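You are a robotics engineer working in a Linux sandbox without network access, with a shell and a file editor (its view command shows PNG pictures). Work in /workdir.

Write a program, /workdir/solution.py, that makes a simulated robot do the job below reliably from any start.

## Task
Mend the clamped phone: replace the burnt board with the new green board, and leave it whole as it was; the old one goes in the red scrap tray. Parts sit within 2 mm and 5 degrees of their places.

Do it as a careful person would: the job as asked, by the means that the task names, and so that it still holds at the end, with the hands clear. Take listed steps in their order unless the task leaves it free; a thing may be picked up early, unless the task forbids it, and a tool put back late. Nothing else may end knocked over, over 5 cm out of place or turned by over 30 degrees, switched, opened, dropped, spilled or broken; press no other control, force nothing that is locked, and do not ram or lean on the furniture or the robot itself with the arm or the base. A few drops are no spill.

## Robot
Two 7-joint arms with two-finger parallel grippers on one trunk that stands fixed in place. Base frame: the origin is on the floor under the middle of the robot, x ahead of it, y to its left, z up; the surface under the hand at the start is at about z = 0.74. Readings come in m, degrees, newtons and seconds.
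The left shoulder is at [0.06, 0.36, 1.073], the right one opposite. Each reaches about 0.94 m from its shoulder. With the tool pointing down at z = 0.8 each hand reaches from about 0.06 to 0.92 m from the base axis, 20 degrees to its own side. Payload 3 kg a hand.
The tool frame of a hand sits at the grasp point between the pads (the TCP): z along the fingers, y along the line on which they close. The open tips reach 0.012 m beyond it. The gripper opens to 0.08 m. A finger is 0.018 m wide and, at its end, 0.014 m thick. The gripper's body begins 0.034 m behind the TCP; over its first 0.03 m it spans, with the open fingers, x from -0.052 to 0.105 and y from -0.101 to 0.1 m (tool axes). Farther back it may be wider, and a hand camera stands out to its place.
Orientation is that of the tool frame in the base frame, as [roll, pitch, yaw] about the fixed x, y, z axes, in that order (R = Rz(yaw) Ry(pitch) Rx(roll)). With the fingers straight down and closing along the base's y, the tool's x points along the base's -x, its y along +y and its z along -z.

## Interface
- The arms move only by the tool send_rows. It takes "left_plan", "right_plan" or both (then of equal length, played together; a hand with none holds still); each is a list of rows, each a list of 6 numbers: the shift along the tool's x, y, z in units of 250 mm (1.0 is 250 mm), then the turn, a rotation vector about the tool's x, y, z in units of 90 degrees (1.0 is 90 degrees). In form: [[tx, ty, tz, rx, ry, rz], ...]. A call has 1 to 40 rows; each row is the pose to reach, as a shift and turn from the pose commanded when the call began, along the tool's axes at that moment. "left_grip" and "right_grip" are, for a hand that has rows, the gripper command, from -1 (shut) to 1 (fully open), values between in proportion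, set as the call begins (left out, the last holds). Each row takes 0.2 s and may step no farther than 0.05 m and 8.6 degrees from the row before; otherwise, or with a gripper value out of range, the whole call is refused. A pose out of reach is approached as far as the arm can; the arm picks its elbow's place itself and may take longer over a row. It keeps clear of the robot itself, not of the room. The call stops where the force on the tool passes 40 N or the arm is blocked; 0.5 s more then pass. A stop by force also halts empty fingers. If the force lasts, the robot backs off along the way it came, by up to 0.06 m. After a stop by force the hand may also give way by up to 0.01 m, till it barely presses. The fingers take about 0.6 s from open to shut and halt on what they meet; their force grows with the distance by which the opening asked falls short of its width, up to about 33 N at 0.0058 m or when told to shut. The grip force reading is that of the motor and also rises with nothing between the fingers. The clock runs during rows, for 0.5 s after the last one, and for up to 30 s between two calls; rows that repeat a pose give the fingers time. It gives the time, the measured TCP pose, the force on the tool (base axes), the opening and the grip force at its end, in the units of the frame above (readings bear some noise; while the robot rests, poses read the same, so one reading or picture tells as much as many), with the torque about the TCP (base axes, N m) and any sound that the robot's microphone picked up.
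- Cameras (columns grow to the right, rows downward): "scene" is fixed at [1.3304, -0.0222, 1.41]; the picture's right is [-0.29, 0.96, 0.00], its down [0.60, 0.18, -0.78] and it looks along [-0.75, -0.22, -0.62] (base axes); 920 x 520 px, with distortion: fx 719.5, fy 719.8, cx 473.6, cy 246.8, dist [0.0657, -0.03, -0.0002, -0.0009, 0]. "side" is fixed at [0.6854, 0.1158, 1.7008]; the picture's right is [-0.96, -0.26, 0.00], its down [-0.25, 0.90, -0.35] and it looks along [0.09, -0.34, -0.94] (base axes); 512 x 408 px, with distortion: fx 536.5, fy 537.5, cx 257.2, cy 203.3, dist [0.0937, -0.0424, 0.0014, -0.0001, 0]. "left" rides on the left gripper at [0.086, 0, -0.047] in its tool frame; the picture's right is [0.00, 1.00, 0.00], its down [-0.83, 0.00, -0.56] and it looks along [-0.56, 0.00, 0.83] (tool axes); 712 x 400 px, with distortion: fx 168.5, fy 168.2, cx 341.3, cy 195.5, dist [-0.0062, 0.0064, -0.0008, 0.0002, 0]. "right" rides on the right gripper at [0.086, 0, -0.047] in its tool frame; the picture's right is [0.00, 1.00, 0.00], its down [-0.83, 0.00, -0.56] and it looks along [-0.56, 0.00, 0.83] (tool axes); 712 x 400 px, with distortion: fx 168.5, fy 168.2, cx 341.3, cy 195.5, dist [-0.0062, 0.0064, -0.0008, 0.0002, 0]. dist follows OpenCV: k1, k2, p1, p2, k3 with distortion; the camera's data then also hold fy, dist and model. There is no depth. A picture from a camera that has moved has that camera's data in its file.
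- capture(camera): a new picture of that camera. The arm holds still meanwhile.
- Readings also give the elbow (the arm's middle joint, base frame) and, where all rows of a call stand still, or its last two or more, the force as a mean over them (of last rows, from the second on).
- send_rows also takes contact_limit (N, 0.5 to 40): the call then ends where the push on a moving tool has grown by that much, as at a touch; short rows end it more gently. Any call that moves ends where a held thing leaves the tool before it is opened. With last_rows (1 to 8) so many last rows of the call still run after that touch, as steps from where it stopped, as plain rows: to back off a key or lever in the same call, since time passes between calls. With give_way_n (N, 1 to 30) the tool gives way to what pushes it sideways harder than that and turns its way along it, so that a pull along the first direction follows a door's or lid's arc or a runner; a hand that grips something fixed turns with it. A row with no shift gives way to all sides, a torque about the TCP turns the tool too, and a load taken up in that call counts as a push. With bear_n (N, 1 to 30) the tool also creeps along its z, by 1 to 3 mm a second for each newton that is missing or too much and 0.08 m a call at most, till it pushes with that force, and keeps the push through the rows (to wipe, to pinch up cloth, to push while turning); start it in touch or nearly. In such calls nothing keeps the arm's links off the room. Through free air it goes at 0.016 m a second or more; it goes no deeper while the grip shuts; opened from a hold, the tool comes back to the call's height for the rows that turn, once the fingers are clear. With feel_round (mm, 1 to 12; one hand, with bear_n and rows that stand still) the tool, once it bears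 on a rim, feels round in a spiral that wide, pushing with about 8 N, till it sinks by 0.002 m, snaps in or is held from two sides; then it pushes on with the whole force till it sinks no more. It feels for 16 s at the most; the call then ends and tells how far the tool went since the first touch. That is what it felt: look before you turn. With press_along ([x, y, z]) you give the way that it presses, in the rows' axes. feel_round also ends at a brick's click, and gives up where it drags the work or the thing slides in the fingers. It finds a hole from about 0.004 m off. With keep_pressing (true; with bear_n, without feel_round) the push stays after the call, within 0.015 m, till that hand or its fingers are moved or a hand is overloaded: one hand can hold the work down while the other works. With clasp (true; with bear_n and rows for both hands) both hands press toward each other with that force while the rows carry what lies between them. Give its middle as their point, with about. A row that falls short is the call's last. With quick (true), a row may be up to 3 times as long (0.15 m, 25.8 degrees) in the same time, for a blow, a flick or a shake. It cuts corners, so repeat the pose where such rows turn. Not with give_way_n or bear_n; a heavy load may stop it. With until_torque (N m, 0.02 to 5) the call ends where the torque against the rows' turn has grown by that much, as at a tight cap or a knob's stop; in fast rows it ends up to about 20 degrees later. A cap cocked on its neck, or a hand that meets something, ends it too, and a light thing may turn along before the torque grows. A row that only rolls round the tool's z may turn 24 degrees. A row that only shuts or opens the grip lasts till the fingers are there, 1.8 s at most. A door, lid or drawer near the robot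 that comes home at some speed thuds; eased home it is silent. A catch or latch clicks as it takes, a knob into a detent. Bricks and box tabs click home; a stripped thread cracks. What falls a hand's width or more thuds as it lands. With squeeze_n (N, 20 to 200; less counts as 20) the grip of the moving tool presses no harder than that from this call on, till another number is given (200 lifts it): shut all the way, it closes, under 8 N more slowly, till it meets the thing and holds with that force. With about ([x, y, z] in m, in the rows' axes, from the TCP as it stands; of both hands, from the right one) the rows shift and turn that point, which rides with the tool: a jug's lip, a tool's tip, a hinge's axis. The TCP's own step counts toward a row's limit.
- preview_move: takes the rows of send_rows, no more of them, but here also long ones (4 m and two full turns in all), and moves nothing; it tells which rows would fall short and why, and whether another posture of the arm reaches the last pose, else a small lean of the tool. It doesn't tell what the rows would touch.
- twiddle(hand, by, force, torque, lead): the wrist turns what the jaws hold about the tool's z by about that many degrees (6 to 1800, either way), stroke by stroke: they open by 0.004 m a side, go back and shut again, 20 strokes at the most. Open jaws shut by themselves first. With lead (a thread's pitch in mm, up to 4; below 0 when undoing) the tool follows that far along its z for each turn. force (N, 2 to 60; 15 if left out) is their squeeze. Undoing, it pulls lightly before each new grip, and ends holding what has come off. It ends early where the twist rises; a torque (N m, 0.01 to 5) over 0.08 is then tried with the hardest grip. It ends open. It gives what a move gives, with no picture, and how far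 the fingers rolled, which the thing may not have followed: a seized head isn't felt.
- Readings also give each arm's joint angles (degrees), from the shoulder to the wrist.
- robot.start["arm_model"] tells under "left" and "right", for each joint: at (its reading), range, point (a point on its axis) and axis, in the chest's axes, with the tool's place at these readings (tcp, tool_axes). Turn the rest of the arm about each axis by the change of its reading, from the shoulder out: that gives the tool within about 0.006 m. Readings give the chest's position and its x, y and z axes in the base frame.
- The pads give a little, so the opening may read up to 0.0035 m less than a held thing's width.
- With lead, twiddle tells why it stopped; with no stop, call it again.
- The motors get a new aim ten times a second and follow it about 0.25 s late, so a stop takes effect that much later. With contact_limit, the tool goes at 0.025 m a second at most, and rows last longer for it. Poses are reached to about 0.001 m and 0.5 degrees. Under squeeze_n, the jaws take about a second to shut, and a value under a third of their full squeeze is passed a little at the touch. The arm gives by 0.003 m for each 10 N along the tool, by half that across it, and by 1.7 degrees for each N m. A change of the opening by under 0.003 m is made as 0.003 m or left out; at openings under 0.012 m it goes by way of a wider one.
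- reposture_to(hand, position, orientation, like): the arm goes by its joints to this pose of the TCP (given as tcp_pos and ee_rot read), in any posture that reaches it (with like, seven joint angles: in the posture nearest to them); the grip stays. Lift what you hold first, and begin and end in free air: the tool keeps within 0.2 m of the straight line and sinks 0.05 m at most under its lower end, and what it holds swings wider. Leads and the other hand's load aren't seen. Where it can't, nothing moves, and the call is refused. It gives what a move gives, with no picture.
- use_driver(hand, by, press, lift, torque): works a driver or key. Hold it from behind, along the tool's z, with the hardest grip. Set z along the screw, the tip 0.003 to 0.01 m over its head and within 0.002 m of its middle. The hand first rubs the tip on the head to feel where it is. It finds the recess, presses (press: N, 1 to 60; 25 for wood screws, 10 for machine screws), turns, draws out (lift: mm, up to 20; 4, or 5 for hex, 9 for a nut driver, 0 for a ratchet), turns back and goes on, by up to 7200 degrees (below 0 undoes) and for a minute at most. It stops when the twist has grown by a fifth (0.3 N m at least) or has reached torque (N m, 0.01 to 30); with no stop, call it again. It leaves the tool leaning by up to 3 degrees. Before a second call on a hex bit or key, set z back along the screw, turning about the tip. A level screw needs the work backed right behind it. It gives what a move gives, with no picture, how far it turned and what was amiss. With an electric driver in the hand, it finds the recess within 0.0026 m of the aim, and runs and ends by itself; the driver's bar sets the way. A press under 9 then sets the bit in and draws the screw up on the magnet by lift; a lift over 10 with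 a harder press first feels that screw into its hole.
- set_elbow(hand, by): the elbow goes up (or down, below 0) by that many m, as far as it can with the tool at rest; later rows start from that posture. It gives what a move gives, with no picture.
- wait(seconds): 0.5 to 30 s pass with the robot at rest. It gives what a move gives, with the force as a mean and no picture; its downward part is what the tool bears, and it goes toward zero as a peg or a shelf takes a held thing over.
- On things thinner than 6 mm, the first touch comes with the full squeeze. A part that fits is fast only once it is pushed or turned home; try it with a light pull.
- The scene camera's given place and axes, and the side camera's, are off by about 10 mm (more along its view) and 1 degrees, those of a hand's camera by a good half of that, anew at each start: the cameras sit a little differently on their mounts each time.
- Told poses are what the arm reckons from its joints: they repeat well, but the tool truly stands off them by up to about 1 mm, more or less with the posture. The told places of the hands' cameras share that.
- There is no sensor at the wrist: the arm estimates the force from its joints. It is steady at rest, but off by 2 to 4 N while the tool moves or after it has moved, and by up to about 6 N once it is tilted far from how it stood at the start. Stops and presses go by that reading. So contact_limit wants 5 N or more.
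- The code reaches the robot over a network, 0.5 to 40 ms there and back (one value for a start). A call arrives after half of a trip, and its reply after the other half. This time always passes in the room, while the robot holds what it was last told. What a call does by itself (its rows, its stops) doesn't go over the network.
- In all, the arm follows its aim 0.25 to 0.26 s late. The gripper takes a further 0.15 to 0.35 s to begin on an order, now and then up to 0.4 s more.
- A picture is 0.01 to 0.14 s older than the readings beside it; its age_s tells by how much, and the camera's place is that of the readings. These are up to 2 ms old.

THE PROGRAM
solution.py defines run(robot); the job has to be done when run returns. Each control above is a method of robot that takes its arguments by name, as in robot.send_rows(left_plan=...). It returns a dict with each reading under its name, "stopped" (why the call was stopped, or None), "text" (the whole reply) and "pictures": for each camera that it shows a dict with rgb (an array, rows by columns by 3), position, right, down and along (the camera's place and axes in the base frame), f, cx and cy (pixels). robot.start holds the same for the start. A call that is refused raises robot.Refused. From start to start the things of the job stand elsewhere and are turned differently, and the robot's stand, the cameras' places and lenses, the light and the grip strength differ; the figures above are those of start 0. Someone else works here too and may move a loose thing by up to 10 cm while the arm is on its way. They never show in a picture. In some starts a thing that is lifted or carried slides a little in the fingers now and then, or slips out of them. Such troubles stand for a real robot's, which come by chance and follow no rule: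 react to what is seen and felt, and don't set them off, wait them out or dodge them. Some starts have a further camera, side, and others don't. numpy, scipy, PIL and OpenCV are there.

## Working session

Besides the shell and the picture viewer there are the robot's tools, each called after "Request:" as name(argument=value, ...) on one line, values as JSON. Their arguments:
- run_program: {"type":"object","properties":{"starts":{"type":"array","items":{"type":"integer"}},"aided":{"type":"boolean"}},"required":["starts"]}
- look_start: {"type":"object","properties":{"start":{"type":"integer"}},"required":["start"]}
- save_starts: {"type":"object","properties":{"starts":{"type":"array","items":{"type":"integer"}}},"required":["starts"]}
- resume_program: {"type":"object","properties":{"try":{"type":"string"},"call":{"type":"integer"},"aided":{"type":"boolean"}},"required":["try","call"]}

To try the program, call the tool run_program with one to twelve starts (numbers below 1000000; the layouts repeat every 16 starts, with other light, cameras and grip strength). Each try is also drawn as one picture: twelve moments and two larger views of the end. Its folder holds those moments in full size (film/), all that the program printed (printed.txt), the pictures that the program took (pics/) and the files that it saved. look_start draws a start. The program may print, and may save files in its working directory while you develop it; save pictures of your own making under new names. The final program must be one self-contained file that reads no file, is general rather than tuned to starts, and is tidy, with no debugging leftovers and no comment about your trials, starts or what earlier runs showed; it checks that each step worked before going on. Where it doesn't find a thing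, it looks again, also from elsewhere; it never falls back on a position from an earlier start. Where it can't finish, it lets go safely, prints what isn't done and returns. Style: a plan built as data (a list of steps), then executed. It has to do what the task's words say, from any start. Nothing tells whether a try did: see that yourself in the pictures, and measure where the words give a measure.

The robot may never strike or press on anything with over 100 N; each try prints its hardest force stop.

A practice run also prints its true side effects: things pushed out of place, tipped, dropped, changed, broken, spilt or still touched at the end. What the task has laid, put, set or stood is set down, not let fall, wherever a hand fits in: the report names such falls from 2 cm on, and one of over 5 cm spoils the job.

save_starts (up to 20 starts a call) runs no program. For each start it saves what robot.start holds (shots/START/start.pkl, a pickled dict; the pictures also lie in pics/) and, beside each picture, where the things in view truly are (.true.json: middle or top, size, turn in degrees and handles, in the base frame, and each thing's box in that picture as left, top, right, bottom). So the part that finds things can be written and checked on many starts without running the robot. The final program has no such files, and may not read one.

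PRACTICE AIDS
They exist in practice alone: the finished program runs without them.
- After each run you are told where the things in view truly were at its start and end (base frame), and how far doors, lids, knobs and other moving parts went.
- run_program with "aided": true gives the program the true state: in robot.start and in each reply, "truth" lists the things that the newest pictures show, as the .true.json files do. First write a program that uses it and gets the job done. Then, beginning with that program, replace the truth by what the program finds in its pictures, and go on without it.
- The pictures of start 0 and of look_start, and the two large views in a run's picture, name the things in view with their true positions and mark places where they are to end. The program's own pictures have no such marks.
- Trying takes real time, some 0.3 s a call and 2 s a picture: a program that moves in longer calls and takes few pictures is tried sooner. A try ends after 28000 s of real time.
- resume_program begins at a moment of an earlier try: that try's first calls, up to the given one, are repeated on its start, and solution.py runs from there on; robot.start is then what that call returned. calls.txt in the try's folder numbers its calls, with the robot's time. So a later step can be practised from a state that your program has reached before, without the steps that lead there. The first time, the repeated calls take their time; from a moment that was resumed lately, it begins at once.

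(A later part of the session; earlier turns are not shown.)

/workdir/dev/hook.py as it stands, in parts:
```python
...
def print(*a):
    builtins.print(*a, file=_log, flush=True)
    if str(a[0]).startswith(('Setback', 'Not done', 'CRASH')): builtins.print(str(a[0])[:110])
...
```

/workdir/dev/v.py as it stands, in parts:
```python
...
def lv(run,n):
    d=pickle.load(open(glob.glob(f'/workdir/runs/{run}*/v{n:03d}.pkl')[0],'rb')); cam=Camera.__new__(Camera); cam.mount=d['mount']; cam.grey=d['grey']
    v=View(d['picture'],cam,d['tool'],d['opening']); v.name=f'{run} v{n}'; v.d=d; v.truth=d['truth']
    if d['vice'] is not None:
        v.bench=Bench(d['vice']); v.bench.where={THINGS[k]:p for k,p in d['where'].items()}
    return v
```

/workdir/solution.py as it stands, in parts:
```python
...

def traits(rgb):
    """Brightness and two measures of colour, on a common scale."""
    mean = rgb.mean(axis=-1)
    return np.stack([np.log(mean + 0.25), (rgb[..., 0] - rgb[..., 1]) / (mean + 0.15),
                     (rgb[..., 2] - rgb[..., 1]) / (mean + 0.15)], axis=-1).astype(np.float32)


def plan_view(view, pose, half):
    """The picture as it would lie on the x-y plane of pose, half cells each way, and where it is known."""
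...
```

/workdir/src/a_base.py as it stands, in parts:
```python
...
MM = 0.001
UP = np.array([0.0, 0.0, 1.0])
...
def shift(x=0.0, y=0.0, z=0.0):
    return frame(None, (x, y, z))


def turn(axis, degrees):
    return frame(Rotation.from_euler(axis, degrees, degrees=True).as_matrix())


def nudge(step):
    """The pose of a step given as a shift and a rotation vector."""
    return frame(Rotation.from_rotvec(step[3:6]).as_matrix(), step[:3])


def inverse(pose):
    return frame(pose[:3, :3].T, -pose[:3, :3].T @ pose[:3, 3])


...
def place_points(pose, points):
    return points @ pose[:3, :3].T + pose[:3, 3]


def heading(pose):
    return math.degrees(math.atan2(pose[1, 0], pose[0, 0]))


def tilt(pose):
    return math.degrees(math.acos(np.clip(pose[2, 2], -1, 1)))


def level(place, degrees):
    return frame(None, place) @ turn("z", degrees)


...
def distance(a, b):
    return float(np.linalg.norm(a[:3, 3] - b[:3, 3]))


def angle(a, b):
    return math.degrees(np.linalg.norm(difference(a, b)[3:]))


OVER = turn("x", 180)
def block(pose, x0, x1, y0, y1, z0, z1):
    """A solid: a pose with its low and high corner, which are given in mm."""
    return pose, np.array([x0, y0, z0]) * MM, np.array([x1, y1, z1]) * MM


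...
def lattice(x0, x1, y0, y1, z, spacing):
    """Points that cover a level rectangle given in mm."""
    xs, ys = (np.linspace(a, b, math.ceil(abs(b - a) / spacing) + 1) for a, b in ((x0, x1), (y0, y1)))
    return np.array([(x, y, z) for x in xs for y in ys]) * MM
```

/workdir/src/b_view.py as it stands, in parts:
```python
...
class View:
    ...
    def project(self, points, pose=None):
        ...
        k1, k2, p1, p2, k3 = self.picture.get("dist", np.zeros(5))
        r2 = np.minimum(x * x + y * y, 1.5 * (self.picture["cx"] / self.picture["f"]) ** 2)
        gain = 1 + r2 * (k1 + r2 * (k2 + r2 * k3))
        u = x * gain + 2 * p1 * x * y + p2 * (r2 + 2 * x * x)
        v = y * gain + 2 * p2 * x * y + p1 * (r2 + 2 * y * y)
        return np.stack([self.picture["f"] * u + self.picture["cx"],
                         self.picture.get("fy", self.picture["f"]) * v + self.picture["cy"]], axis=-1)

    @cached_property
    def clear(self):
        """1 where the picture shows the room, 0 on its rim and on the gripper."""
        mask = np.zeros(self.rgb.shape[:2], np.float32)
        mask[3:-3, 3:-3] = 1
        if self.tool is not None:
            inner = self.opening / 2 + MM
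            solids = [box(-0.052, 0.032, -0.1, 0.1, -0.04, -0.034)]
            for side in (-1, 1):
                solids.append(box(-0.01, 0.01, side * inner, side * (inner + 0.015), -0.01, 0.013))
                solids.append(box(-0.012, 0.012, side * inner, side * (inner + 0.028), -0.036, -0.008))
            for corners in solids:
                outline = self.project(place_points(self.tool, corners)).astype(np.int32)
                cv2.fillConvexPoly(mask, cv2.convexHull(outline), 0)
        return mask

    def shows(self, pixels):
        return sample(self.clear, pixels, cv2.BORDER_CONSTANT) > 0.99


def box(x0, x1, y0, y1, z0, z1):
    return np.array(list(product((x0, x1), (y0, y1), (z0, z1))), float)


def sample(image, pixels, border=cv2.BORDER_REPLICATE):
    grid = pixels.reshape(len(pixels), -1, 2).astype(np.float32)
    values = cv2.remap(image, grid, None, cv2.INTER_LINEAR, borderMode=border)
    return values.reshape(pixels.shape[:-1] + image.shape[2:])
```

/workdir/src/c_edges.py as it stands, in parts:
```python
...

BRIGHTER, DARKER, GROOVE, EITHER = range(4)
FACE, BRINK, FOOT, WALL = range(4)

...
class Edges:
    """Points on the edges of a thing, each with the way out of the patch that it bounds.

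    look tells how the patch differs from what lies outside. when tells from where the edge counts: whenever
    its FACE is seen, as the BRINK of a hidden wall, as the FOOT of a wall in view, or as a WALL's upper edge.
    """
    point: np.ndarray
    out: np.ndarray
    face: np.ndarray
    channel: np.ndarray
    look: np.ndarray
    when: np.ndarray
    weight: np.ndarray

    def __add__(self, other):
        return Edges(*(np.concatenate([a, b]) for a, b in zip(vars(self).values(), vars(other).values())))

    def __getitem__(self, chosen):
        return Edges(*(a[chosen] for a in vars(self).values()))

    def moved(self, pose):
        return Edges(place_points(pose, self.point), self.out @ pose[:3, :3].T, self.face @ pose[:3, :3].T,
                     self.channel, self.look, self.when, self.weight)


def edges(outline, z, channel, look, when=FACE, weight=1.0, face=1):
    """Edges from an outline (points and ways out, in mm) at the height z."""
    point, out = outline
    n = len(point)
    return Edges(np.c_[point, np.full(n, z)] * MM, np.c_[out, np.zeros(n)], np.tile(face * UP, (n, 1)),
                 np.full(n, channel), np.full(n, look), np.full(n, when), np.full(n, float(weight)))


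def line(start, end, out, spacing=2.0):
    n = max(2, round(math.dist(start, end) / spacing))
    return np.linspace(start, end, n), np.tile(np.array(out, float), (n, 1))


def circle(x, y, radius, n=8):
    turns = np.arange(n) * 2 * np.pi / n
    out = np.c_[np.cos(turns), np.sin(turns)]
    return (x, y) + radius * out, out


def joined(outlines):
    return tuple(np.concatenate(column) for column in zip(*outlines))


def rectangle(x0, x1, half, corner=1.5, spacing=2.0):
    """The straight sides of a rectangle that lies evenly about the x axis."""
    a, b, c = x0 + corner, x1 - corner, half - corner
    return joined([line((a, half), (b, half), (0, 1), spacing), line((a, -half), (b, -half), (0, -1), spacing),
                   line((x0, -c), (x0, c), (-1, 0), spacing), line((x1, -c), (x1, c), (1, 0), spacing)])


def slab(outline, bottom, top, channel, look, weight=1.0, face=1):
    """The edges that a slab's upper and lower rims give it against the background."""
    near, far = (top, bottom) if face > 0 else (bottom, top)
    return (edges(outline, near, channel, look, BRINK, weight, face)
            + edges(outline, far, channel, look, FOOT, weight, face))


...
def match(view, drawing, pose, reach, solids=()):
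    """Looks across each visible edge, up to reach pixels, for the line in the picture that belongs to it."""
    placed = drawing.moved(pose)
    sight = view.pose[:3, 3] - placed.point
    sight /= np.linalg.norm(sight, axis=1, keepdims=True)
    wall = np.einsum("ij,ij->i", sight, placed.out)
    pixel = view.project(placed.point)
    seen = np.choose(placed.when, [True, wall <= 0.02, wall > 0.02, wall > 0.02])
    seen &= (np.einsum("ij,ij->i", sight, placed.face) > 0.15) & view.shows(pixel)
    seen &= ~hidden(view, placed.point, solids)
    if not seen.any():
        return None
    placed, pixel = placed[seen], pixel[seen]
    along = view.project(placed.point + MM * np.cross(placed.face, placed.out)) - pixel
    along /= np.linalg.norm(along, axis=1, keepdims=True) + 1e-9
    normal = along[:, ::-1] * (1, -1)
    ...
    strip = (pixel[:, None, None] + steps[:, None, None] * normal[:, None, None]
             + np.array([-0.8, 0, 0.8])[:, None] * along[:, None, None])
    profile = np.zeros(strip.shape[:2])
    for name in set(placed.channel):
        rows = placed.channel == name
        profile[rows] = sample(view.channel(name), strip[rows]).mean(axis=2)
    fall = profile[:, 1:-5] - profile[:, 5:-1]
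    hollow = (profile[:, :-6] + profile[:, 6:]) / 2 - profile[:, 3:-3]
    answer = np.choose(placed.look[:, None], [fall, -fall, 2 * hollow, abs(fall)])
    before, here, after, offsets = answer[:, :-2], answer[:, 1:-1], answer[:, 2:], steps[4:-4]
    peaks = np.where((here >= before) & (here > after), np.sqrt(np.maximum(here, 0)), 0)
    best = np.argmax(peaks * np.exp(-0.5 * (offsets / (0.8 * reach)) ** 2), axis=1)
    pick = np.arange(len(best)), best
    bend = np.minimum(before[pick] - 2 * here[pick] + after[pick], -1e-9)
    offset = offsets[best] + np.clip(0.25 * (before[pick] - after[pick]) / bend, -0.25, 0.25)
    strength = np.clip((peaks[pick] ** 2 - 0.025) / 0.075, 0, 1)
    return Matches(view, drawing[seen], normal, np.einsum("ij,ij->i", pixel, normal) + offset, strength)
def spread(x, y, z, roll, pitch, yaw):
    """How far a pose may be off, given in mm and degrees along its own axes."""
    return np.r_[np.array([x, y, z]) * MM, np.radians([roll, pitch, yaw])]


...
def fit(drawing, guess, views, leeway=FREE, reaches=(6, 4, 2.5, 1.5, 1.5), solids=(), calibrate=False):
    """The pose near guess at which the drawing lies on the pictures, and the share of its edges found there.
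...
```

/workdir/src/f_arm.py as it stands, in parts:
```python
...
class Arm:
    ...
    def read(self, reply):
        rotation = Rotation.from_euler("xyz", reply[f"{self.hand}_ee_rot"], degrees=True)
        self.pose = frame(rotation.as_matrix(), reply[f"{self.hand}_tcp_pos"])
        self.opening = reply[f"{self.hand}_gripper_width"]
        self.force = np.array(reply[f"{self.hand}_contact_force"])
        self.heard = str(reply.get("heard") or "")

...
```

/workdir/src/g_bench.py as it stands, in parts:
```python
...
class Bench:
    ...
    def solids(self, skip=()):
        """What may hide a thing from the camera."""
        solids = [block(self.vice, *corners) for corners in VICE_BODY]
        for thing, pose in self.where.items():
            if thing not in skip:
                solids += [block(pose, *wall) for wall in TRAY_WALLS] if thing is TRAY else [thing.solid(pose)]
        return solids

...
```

View /workdir/v.png

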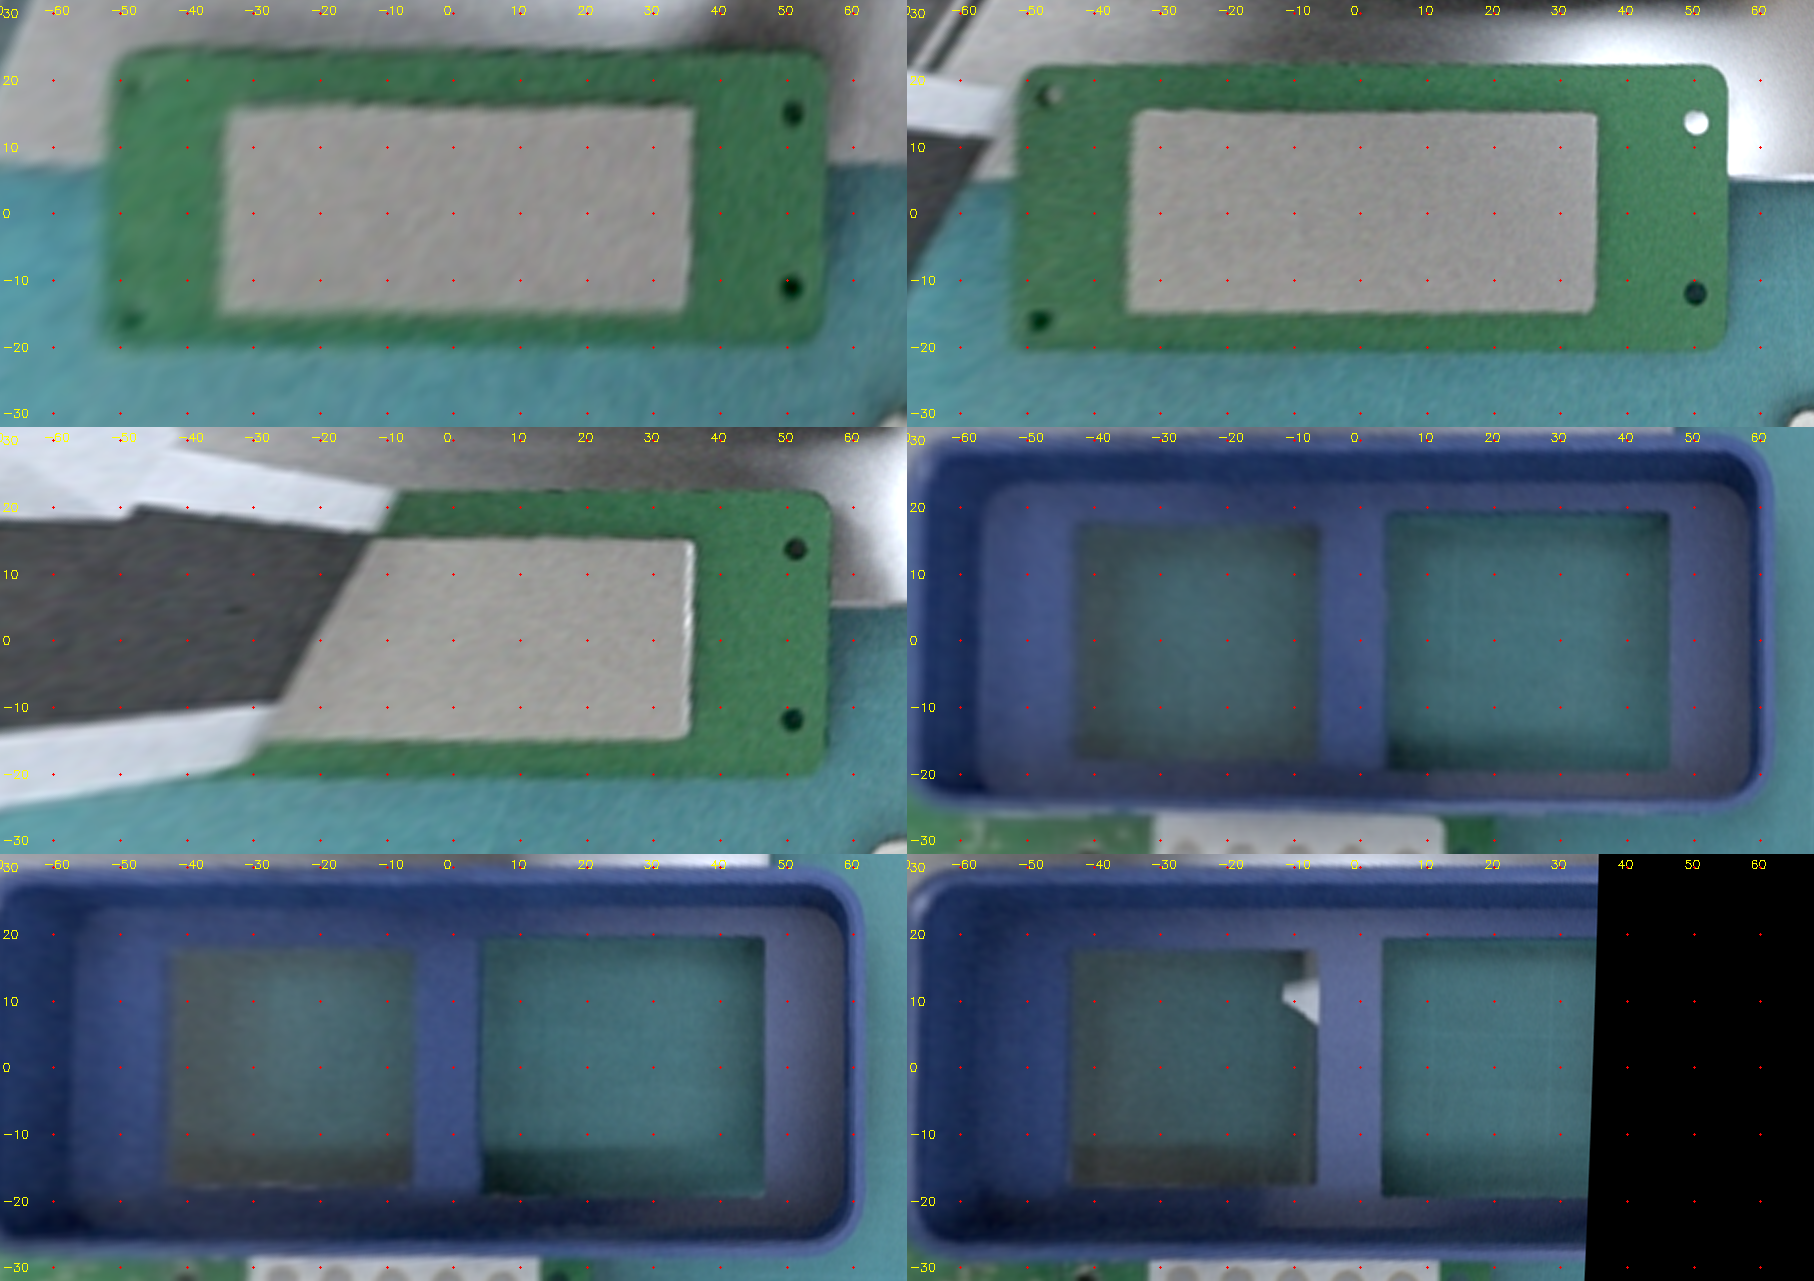

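```bash
cd /workdir && mkdir -p old && cp -r src old/src1 && cat > src/d_search.py <<'E'


# ------------------------------------------------------------------ searching pictures for a coloured sketch

CELL = 1.5


@dataclass(eq=False)
class Face:
    """One side of a thing as coloured patches (x0, x1, half width, colour) on the x-y plane of pose."""
    pose: np.ndarray
    patches: list

    def stencil(self, degrees):
        """The traits of the patches, turned and painted on cells, and each cell's weight."""
        half = math.ceil(max(math.hypot(max(-x0, x1), width) for x0, x1, width, _ in self.patches) / CELL)
        steps = np.arange(-2 * half, 2 * half + 1) * CELL / 2
        u, v = np.meshgrid(steps, steps)
        c, s = math.cos(math.radians(degrees)), math.sin(math.radians(degrees))
        x, y = c * u + s * v, c * v - s * u
        paint = np.zeros(x.shape + (4,), np.float32)
        for x0, x1, width, colour in self.patches:
            paint[(x >= x0) & (x <= x1) & (abs(y) <= width)] = (*colour, 1)
        paint = cv2.GaussianBlur(paint, (0, 0), 1.8)[::2, ::2]
        weight = paint[..., 3] ** 2 / (paint[..., 3] ** 2).sum()
        pattern = traits(paint[..., :3] / (paint[..., 3:] + 1e-6))
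        pattern[..., 0] -= (pattern[..., 0] * weight).sum()
        return pattern, weight

    @cached_property
    def dots(self):
        """Every other cell of the stencil: places in the thing's frame, traits and weights."""
        pattern, weight = self.stencil(0)
        rows, columns = 2 * np.array(np.nonzero(weight[::2, ::2] > 0.3 * weight.max()))
        places = (np.c_[columns, rows, 0 * rows] - len(weight) // 2 * np.array([1, 1, 0])) * CELL * MM
        return place_points(self.pose, places), pattern[rows, columns], weight[rows, columns] / weight[rows, columns].sum()

    def likeness(self, poses, views):
        """How well the pictures agree with this face, 1 at best, for each of the thing's poses."""
        places, pattern, weight = self.dots
        placed = places @ poses[:, :3, :3].transpose(0, 2, 1) + poses[:, None, :3, 3]
        total = 0.0
        for view in views:
            seen = sample(view.traits, view.project(placed))
            seen[..., 0] -= (seen[..., 0] @ weight)[:, None]
            total += 2 * ((seen * pattern).sum(axis=2) @ weight) / ((seen ** 2 + pattern ** 2).sum(axis=2) @ weight)
        return total / len(views)

    def search(self, view, planes, radius, turns, keep):
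        """The thing's likeliest poses with this face on a plane, within radius of its origin, with their likeness."""
        stencils = [self.stencil(degrees) for degrees in turns]
        span = math.ceil(radius / (CELL * MM))
        found = []
        for plane in planes:
            image = plan_view(view, plane, span + len(stencils[0][1]) // 2)
            light, energy = np.ascontiguousarray(image[..., 0]), (image ** 2).sum(axis=2)
            for degrees, (pattern, weight) in zip(turns, stencils):
                common = cv2.matchTemplate(image, pattern * weight[..., None], cv2.TM_CCORR)
                own = cv2.matchTemplate(energy, weight, cv2.TM_CCORR) - cv2.matchTemplate(light, weight, cv2.TM_CCORR) ** 2
                likeness = 2 * common / (own + (pattern ** 2 * weight[..., None]).sum())
                for _ in range(3):
                    _, best, _, cell = cv2.minMaxLoc(likeness)
                    place = [(k - span) * CELL * MM for k in cell] + [0]
                    found.append((plane @ level(place, degrees) @ inverse(self.pose), best))
                    cv2.circle(likeness, cell, 16, -1, -1)
        kept = []
        for pose, likeness in sorted(found, key=lambda result: -result[1]):
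            if len(kept) < keep and all(distance(pose, other) > 0.025 or angle(pose, other) > 45 for other, _ in kept):
                kept.append((pose, likeness))
        return kept

    def settle(self, guess, views):
        """The likeliest pose in the wider surroundings of guess, which may lean any way, with its likeness."""
        chance = np.random.default_rng(0)
        centre, scatter = np.zeros(6), np.diag(spread(7, 7, 12, 22, 22, 12) ** 2)
        for _ in range(12):
            steps = chance.multivariate_normal(centre, scatter, 150)
            poses = np.tile(np.eye(4), (len(steps), 1, 1))
            poses[:, :3, :3], poses[:, :3, 3] = Rotation.from_rotvec(steps[:, 3:]).as_matrix(), steps[:, :3]
            likeness = self.likeness(guess @ poses, views)
            best = steps[np.argsort(-likeness)[:15]]
            scatter = 0.25 * scatter + 0.75 * (best - centre).T @ (best - centre) / len(best)
            centre = best.mean(axis=0)
        return guess @ nudge(best[0]), float(likeness.max())


def plan_view(view, pose, half):
    """The picture's traits as they would lie on the x-y plane of pose, half cells each way."""
    steps = np.arange(-2 * half, 2 * half + 1) * CELL * MM / 2
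    x, y = np.meshgrid(steps, steps)
    pixels = view.project(place_points(pose, np.stack([x, y, np.zeros_like(x)], axis=-1)))
    return traits(cv2.GaussianBlur(sample(view.room, pixels), (0, 0), 1.4)[::2, ::2])
E
python - <<'E'
import re
p='/workdir/src/b_view.py'; s=open(p).read()
s=s.replace('''    def shows(self, pixels):''','''    @cached_property
    def room(self):
        return np.where(self.clear[..., None] > 0, self.rgb, np.float32(0.8))

    @cached_property
    def traits(self):
        return traits(cv2.GaussianBlur(self.room, (0, 0), 1.3))

    def shows(self, pixels):''')
s=s.replace('''def box(x0,''','''def traits(rgb):
    """Brightness and two measures of colour, on a common scale."""
    mean = rgb.mean(axis=-1)
    return np.stack([np.log(mean + 0.25), (rgb[..., 0] - rgb[..., 1]) / (mean + 0.15),
                     (rgb[..., 2] - rgb[..., 1]) / (mean + 0.15)], axis=-1).astype(np.float32)


def box(x0,''')
open(p,'w').write(s)
p='/workdir/src/c_edges.py'; s=open(p).read()
s=s.replace('''def slab(outline, bottom, top, channel, look, weight=1.0, face=1):
    """The edges that a slab's upper and lower rims give it against the background."""
    near, far = (top, bottom) if face > 0 else (bottom, top)
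    return (edges(outline, near, channel, look, BRINK, weight, face)
            + edges(outline, far, channel, look, FOOT, weight, face))
''','''def slab(outline, bottom, top, channel, look, weight=1.0):
    """The edges that a slab's two rims give it against the background, seen from above or from below."""
    return (edges(outline, top, channel, look, BRINK, weight) + edges(outline, bottom, channel, look, FOOT, weight)
            + edges(outline, bottom, channel, look, BRINK, weight, -1) + edges(outline, top, channel, look, FOOT, weight, -1))
''')
s=s.replace("FACE, BRINK, FOOT, WALL = range(4)","FACE, BRINK, FOOT = range(3)").replace("BRIGHTER, DARKER, GROOVE, EITHER = range(4)","BRIGHTER, DARKER, GROOVE = range(3)")
s=s.replace("[True, wall <= 0.02, wall > 0.02, wall > 0.02]","[True, wall <= 0.02, wall > 0.02]").replace("[fall, -fall, 2 * hollow, abs(fall)]","[fall, -fall, 2 * hollow]")
s=s.replace("""its FACE is seen, as the BRINK of a hidden wall, as the FOOT of a wall in view, or as a WALL's upper edge.""","""its FACE is seen, as the BRINK of a hidden wall, or as the FOOT of a wall in view.""")
open(p,'w').write(s)
E
cat > src/e_parts.py <<'E'


# ------------------------------------------------------------------ the things of the job
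# Lengths in mm. A part's frame lies under its middle, x toward the keypad's end of the phone. The vice's frame
# lies on the mat, under the phone's middle.

BLUE, DARK, WHITE, GREEN = (0.42, 0.58, 1.05), (0.45, 0.45, 0.47), (1.45, 1.45, 1.45), (0.5, 0.9, 0.52)
SOOT, STAIN, RED, DEEP_RED = (0.66, 0.72, 0.52), (1.15, 1.1, 1.0), (1.3, 0.4, 0.36), (0.9, 0.24, 0.22)
STEEL, SHADE, AROUND = (1.1, 1.1, 1.1), (0.52, 0.62, 0.62), (0.62, 0.78, 0.8)
KEY_PITCH = 7.6


@dataclass(eq=False)
class Thing:
    """rim is the span of heights at which it can be pinched, grip the fingertips' height in its seat."""
    name: str
    size: tuple
    drawing: Edges
    faces: list
    seat: np.ndarray = field(default_factory=shift)
    rim: tuple = (0, 0)
    grip: float = 0.0

    def solid(self, pose):
        length, width, height = self.size
        return block(pose, -length / 2, length / 2, -width / 2, width / 2, 0, height)

    @cached_property
    def underside(self):
        return lattice(-self.size[0] / 2, self.size[0] / 2, -self.size[1] / 2, self.size[1] / 2, 0, 5)

    @cached_property
    def hull(self):
        return np.vstack([self.underside, self.underside + self.size[2] * MM * UP])

    def likeness(self, pose, views):
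        return float(self.faces[int(pose[2, 2] < 0)].likeness(pose[None], views)[0])


def sketches(length, width, *sides):
    """The faces of a slab from above and from below; each side is a height, a colour and patches on that."""
    ground = (-length / 2 - 4, length / 2 + 4, width / 2 + 4, AROUND)
    return [Face(shift(z=z * MM) @ way, [ground, (-length / 2, length / 2, width / 2, colour), *patches])
            for way, (z, colour, *patches) in zip((np.eye(4), OVER), sides)]


def window(x0, x1, half):
    point, out = rectangle(x0, x1, half)
    return slab((point, -out), 11.8, 13, "blue", BRIGHTER)


def holes(x, y, bottom, top, channel):
    outline = joined([circle(x, side * y, 1.6) for side in (-1, 1)])
    return edges(outline, top, channel, DARKER, weight=0.5) + edges(outline, bottom, channel, DARKER, weight=0.5, face=-1)


def key_grid():
    rows = [line((x, y - 3.5), (x, y + 3.5), (1, 0)) for x in np.arange(-1.5, 2) * KEY_PITCH - 3 for y in (-11.35, 0, 11.35)]
    columns = [line((x - 2, y), (x + 2, y), (0, 1), 1.4) for x in np.arange(-2, 3) * KEY_PITCH - 3 for y in (-5.68, 5.68)]
    return edges(joined(rows + columns), 6.7, "light", GROOVE)


def board_edges():
    return (edges(rectangle(3, 47, 19.1, 2.5, 1.5), 3.4, "white", BRIGHTER)
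            + edges(rectangle(-35, 35, 15, 2.5), 0, "white", BRIGHTER, face=-1)
            + slab(rectangle(-55, 55, 22, 5), 1.8, 3.4, "olive", BRIGHTER, 0.5) + holes(50, 13, 1.8, 3.4, "olive"))


def key_base():
    outline = rectangle(-23.3, 17.3, 18.65, 3)
    return edges(outline, 4.8, "light", DARKER, BRINK, 0.5) + edges(outline, 2, "light", DARKER, FOOT, 0.5)


WINDOWS = (3, 47, 19, SHADE), (-44, -6, 18, SHADE)
COVER = Thing(
    "front cover", (120, 52, 13),
    window(3.4, 46.6, 19.55) + edges(rectangle(-43.6, -6.3, 17.75), 13, "blue", DARKER)
    + edges(rectangle(-43.6, -6.3, 17.75), 11.8, "blue", DARKER, face=-1)
    + slab(rectangle(-59.9, 59.9, 25.9, 9), 0, 11.3, "blue", BRIGHTER, 0.5),
    sketches(120, 52, (11, BLUE, *WINDOWS), (7, BLUE, *WINDOWS)),
    seat=shift(z=30.2 * MM), rim=(0, 11.3), grip=2.5)
KEYPAD = Thing(
    "keypad", (54, 46, 7),
    key_grid() + key_base() + slab(rectangle(-27, 27, 23, 4), 0, 2, "white", BRIGHTER, 0.5) + holes(22.5, 13, 0, 2, "white"),
    sketches(54, 46, (4, WHITE, (-24, 18, 19, DARK), (-21, 15, 16, STEEL)), (0, WHITE)),
    seat=shift(27.5 * MM, 0, 37.3 * MM), rim=(0, 2), grip=0.5)
SCREEN = Thing(
    "screen", (53, 46, 4),
    edges(rectangle(-17.8, 24.9, 20, 2, 1.5), 4, "light", DARKER)
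    + slab(rectangle(-26.5, 26.5, 23, 4), 0, 4, "white", BRIGHTER, 0.5) + holes(-22, 17, 0, 4, "white"),
    sketches(53, 46, (4, WHITE, (-18, 24.5, 20, DARK)), (0, WHITE)),
    seat=shift(-28 * MM, 0, 37.2 * MM), rim=(0, 4), grip=0.7)
BURNT = Thing(
    "burnt board", (110, 44, 3.4), board_edges(),
    sketches(110, 44, (3.4, SOOT, (-32, -10, 10, (0.45, 0.4, 0.38)), (3, 47, 19, STAIN)), (1, SOOT, (-35, 35, 15, STEEL))),
    seat=shift(z=34 * MM), rim=(1.8, 3.4), grip=-0.5)
NEW = Thing(
    "new board", BURNT.size, BURNT.drawing,
    sketches(110, 44, (3.4, GREEN, (3, 47, 19, (1.6, 1.6, 1.55))), (1, GREEN, (-35, 35, 15, STEEL))),
    seat=BURNT.seat, rim=BURNT.rim, grip=BURNT.grip)
TRAY = Thing(
    "scrap tray", (150, 76, 18),
    edges(rectangle(-74.7, 74.7, 37.7, 10, 3), 16.5, "red", BRIGHTER, BRINK)
    + edges(rectangle(-73, 73, 36, 10, 3), 1.5, "red", BRIGHTER, FOOT, 0.3),
    sketches(150, 76, (18, RED, (-71, 71, 34, DEEP_RED))))
VICE = Thing(
    "vice", (160, 110, 9.2),
    edges(rectangle(-80, 80, 55, 6, 3), 9, "teal", DARKER)
    + edges(rectangle(61.5, 69, 15, 1.5, 1.5), 29, "brass", BRIGHTER, BRINK)
    + edges(rectangle(-69, -61.5, 15, 1.5, 3), 29, "brass", BRIGHTER, BRINK), [])
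PHONE = Thing(
    "phone", (120, 52, 43.2), COVER.drawing.moved(COVER.seat) + key_grid().moved(KEYPAD.seat),
    [Face(shift(z=43.2 * MM), [(-60, 60, 26, BLUE), (3, 47, 20, DARK), (6, 44, 17, WHITE), (-44, -6, 18, DARK)])])
PARTS = (COVER, KEYPAD, SCREEN, BURNT, NEW)

MAT = (-155, 135, -250, 250, -8, 0)
VICE_BODY = [(-60, 60, -26, 26, 9.2, 30), (-55, 55, -21, 21, 30, 33), (-69, 69, -15, 15, 9.2, 28.5),
             (69, 82, -7, 7, 12, 27)]
PINS = [(x - 1.3, x + 1.3, y - 1.3, y + 1.3, 33, 41) for x, y in ((50, 13), (50, -13), (-50, 17), (-50, -17))]
PADS = [(-30, 30, 112, 132, 0, 8)]
TRAY_WALLS = [(-75, 75, -38, 38, 0, 4), (-75, 75, -38, -35, 0, 18), (-75, 75, 35, 38, 0, 18),
              (-75, -72, -38, 38, 0, 18), (72, 75, -38, 38, 0, 18)]
LEAFLET = shift(-170 * MM, 0, -8 * MM) @ turn("y", 56), (-330, 0, -230, 230, -100, 0)
E
cat > t.py <<'E'
exec(open('/workdir/dev/v.py').read())
import time
NAMES={'front cover':'front cover','keypad':'keypad','screen':'small screen','burnt board':'burnt board','new board':'new green board'}
cases=[('018_start0',(11,12),COVER),('018_start0',(18,19),KEYPAD),('018_start0',(25,26),SCREEN),('018_start0',(32,33),BURNT),('018_start1',(11,12),COVER),('018_start1',(18,19),KEYPAD),('018_start1',(25,26),SCREEN),('015_start5',(31,33),NEW),('015_start11',(26,27),BURNT),('016_start27',(15,16),KEYPAD)]
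for run,ns,part in cases:
    vs=[lv(run,n) for n in ns]; b=vs[0].bench; b.where.pop(part,None)
    t=[t for t in vs[1].truth+vs[0].truth if t['name']==NAMES[part.name]][0]; c=np.array(t['centre'])
    print(run,ns,part.name,t['centre'],t['yaw']-90,t['tilt']); t0=time.time()
    centre=vs[0].tool[:3,3]
    res=[]
    for face in part.faces:
        planes=[level((*centre[:2],b.vice[2,3]+z*MM),0) for z in (-3,10,24,38)]
        cands=sum([face.search(v,planes,0.13,range(0,360,10),3) for v in vs],[])
        for pose,l0 in cands:
            p,l1=face.settle(pose,vs)
            q,s=fit(part.drawing,p,vs,spread(6,6,6,8,8,8),(5,3,2,1.5),b.solids([part]))
            l2=part.likeness(q,vs)
            mid=lambda q:np.linalg.norm(place_points(q,np.array([0,0,part.size[2]/2*MM]))-c)*1000
            res.append((s*l2,f'   l0 {l0:.2f} e{mid(pose):3.0f} | l1 {l1:.2f} e{mid(p):3.0f} t{tilt(p):3.0f} | s {s:.2f} l2 {l2:.2f} e{mid(q):5.1f} t{tilt(q):.0f} h{heading(q):.0f}'))
    for _,r in sorted(res,reverse=True)[:6]: print(r)
    print('   time',round(time.time()-t0,1))
E
python t.py
```

```text
018_start0 (11, 12) front cover [0.774, -0.127, 0.76] 77.0 11
   l0 0.67 e 26 | l1 0.80 e  2 t 12 | s 0.87 l2 0.79 e  1.7 t11 h77
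   l0 0.72 e  8 | l1 0.80 e  2 t 11 | s 0.87 l2 0.79 e  1.7 t11 h77
   l0 0.83 e  9 | l1 0.80 e  2 t 11 | s 0.87 l2 0.79 e  1.7 t11 h77
   l0 0.83 e  7 | l1 0.80 e  5 t168 | s 0.68 l2 0.74 e 11.5 t169 h77
   l0 0.67 e 30 | l1 0.80 e  5 t169 | s 0.68 l2 0.74 e 11.5 t169 h77
   l0 0.72 e 13 | l1 0.80 e  5 t169 | s 0.68 l2 0.74 e 11.5 t169 h77
   time 8.0
018_start0 (18, 19) keypad [0.806, -0.156, 0.78] 77.0 61
   l0 0.64 e113 | l1 0.69 e104 t167 | s 0.23 l2 0.57 e105.7 t167 h-92
   l0 0.58 e 51 | l1 0.38 e 67 t167 | s 0.68 l2 0.15 e 68.5 t165 h68
   l0 0.63 e107 | l1 0.69 e104 t168 | s 0.15 l2 0.57 e105.8 t168 h-92
   l0 0.40 e116 | l1 0.33 e117 t 41 | s 0.31 l2 0.21 e117.5 t48 h134
   l0 0.40 e 15 | l1 0.26 e 15 t 30 | s 0.22 l2 0.21 e 13.7 t30 h58
   l0 0.63 e107 | l1 0.69 e104 t167 | s 0.08 l2 0.57 e105.6 t167 h89
   time 4.5
018_start0 (25, 26) screen [0.763, -0.198, 0.764] -81.0 154
   l0 0.67 e 25 | l1 0.85 e  1 t154 | s 0.83 l2 0.81 e  1.8 t154 h-75
   l0 0.71 e 24 | l1 0.78 e  2 t149 | s 0.58 l2 0.68 e  1.8 t150 h20
   l0 0.71 e 24 | l1 0.78 e  3 t149 | s 0.55 l2 0.69 e  1.9 t150 h-161
   l0 0.56 e 38 | l1 0.55 e 31 t 70 | s 0.46 l2 0.54 e 31.4 t69 h59
   l0 0.53 e 30 | l1 0.54 e 36 t 55 | s 0.45 l2 0.53 e 36.1 t50 h79
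   l0 0.52 e 41 | l1 0.54 e 36 t 55 | s 0.43 l2 0.50 e 36.6 t53 h74
   time 4.3
018_start0 (32, 33) burnt board [0.724, -0.213, 0.761] -230.0 0
   l0 0.66 e  5 | l1 0.67 e  5 t  6 | s 0.65 l2 0.65 e  4.9 t4 h132
   l0 0.48 e110 | l1 0.49 e117 t167 | s 0.48 l2 0.47 e113.6 t179 h91
   l0 0.48 e 27 | l1 0.54 e 22 t140 | s 0.20 l2 0.53 e 22.4 t141 h-94
   l0 0.52 e 24 | l1 0.54 e 22 t140 | s 0.19 l2 0.52 e 22.5 t141 h86
   l0 0.52 e 24 | l1 0.54 e 22 t141 | s 0.19 l2 0.52 e 22.6 t140 h-95
   l0 0.48 e 27 | l1 0.54 e 22 t140 | s 0.19 l2 0.52 e 22.7 t141 h86
   time 6.6
018_start1 (11, 12) front cover [0.759, -0.168, 0.765] -92.0 179
   l0 0.78 e  7 | l1 0.78 e  2 t175 | s 0.90 l2 0.77 e  1.2 t179 h88
   l0 0.78 e  7 | l1 0.78 e  1 t176 | s 0.90 l2 0.77 e  1.2 t179 h88
   l0 0.78 e 12 | l1 0.78 e  4 t  4 | s 0.77 l2 0.75 e 11.6 t1 h88
   l0 0.78 e 11 | l1 0.78 e  4 t  4 | s 0.77 l2 0.75 e 11.6 t1 h88
   l0 0.64 e 43 | l1 0.75 e 24 t 32 | s 0.76 l2 0.75 e 11.6 t2 h88
   l0 0.74 e 26 | l1 0.77 e  5 t  9 | s 0.46 l2 0.74 e 11.1 t7 h-92
   time 7.7
018_start1 (18, 19) keypad [0.82, -0.165, 0.791] -268.0 5
   l0 0.63 e 38 | l1 0.55 e 16 t169 | s 0.47 l2 0.39 e 13.4 t172 h-178
   l0 0.63 e 38 | l1 0.55 e 16 t168 | s 0.39 l2 0.48 e 14.4 t168 h-1
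   l0 0.62 e121 | l1 0.62 e117 t138 | s 0.26 l2 0.60 e115.2 t139 h-118
   l0 0.43 e  7 | l1 0.39 e  3 t 13 | s 0.43 l2 0.37 e  4.2 t12 h88
   l0 0.61 e121 | l1 0.66 e126 t120 | s 0.26 l2 0.60 e127.6 t119 h73
   l0 0.42 e 57 | l1 0.25 e 53 t 83 | s 0.36 l2 0.23 e 55.7 t82 h5
   time 4.5
018_start1 (25, 26) screen [0.816, -0.205, 0.792] -269.0 9
   l0 0.80 e  9 | l1 0.80 e  1 t  9 | s 0.93 l2 0.77 e  0.6 t10 h91
   l0 0.77 e 26 | l1 0.80 e  1 t  9 | s 0.93 l2 0.77 e  0.6 t10 h91
   l0 0.69 e 10 | l1 0.72 e  6 t 10 | s 0.84 l2 0.68 e  6.6 t10 h-89
   l0 0.73 e  8 | l1 0.72 e  6 t  9 | s 0.84 l2 0.68 e  6.6 t10 h-89
   l0 0.69 e  8 | l1 0.64 e  7 t 22 | s 0.48 l2 0.59 e  3.7 t4 h-1
   l0 0.52 e152 | l1 0.64 e188 t122 | s 0.44 l2 0.52 e187.4 t130 h-124
   time 4.6
015_start5 (31, 33) new board [0.777, -0.204, 0.758] -90.0 158
   l0 0.79 e 15 | l1 0.91 e  2 t156 | s 0.93 l2 0.90 e  0.8 t157 h90
   l0 0.69 e 15 | l1 0.91 e  2 t156 | s 0.93 l2 0.90 e  0.8 t157 h90
   l0 0.89 e 15 | l1 0.91 e  2 t156 | s 0.93 l2 0.90 e  0.8 t157 h90
   l0 0.81 e 16 | l1 0.91 e  2 t156 | s 0.93 l2 0.90 e  0.8 t157 h90
   l0 0.82 e 16 | l1 0.91 e  2 t156 | s 0.90 l2 0.90 e  0.8 t157 h-90
   l0 0.89 e  1 | l1 0.91 e  2 t157 | s 0.90 l2 0.90 e  0.8 t157 h-90
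   time 6.5
015_start11 (26, 27) burnt board [0.646, -0.201, 0.759] -270.0 19
   l0 0.53 e 77 | l1 0.60 e 67 t  6 | s 0.92 l2 0.59 e 67.8 t2 h89
   l0 0.58 e 59 | l1 0.60 e 67 t  6 | s 0.92 l2 0.59 e 67.7 t2 h90
   l0 0.61 e 69 | l1 0.60 e 68 t  6 | s 0.92 l2 0.59 e 67.8 t3 h90
   l0 0.51 e191 | l1 0.50 e191 t177 | s 0.46 l2 0.49 e190.9 t179 h-90
   l0 0.52 e191 | l1 0.50 e191 t177 | s 0.46 l2 0.49 e190.9 t179 h90
   l0 0.48 e193 | l1 0.50 e191 t178 | s 0.46 l2 0.49 e190.9 t179 h90
   time 6.6
016_start27 (15, 16) keypad [0.836, -0.175, 0.789] -269.0 0
   l0 0.57 e  6 | l1 0.57 e  4 t173 | s 0.69 l2 0.55 e  4.7 t175 h-89
   l0 0.49 e  4 | l1 0.58 e  3 t  4 | s 0.73 l2 0.51 e  1.7 t11 h90
   l0 0.47 e 19 | l1 0.58 e  3 t  5 | s 0.73 l2 0.51 e  1.7 t11 h90
   l0 0.65 e 57 | l1 0.56 e 54 t178 | s 0.00 l2 0.56 e 53.7 t178 h-90
   l0 0.65 e 57 | l1 0.56 e 54 t178 | s 0.00 l2 0.56 e 53.6 t178 h91
   l0 0.59 e143 | l1 0.69 e156 t174 | s 0.00 l2 0.69 e156.5 t174 h-92
   time 4.5
```

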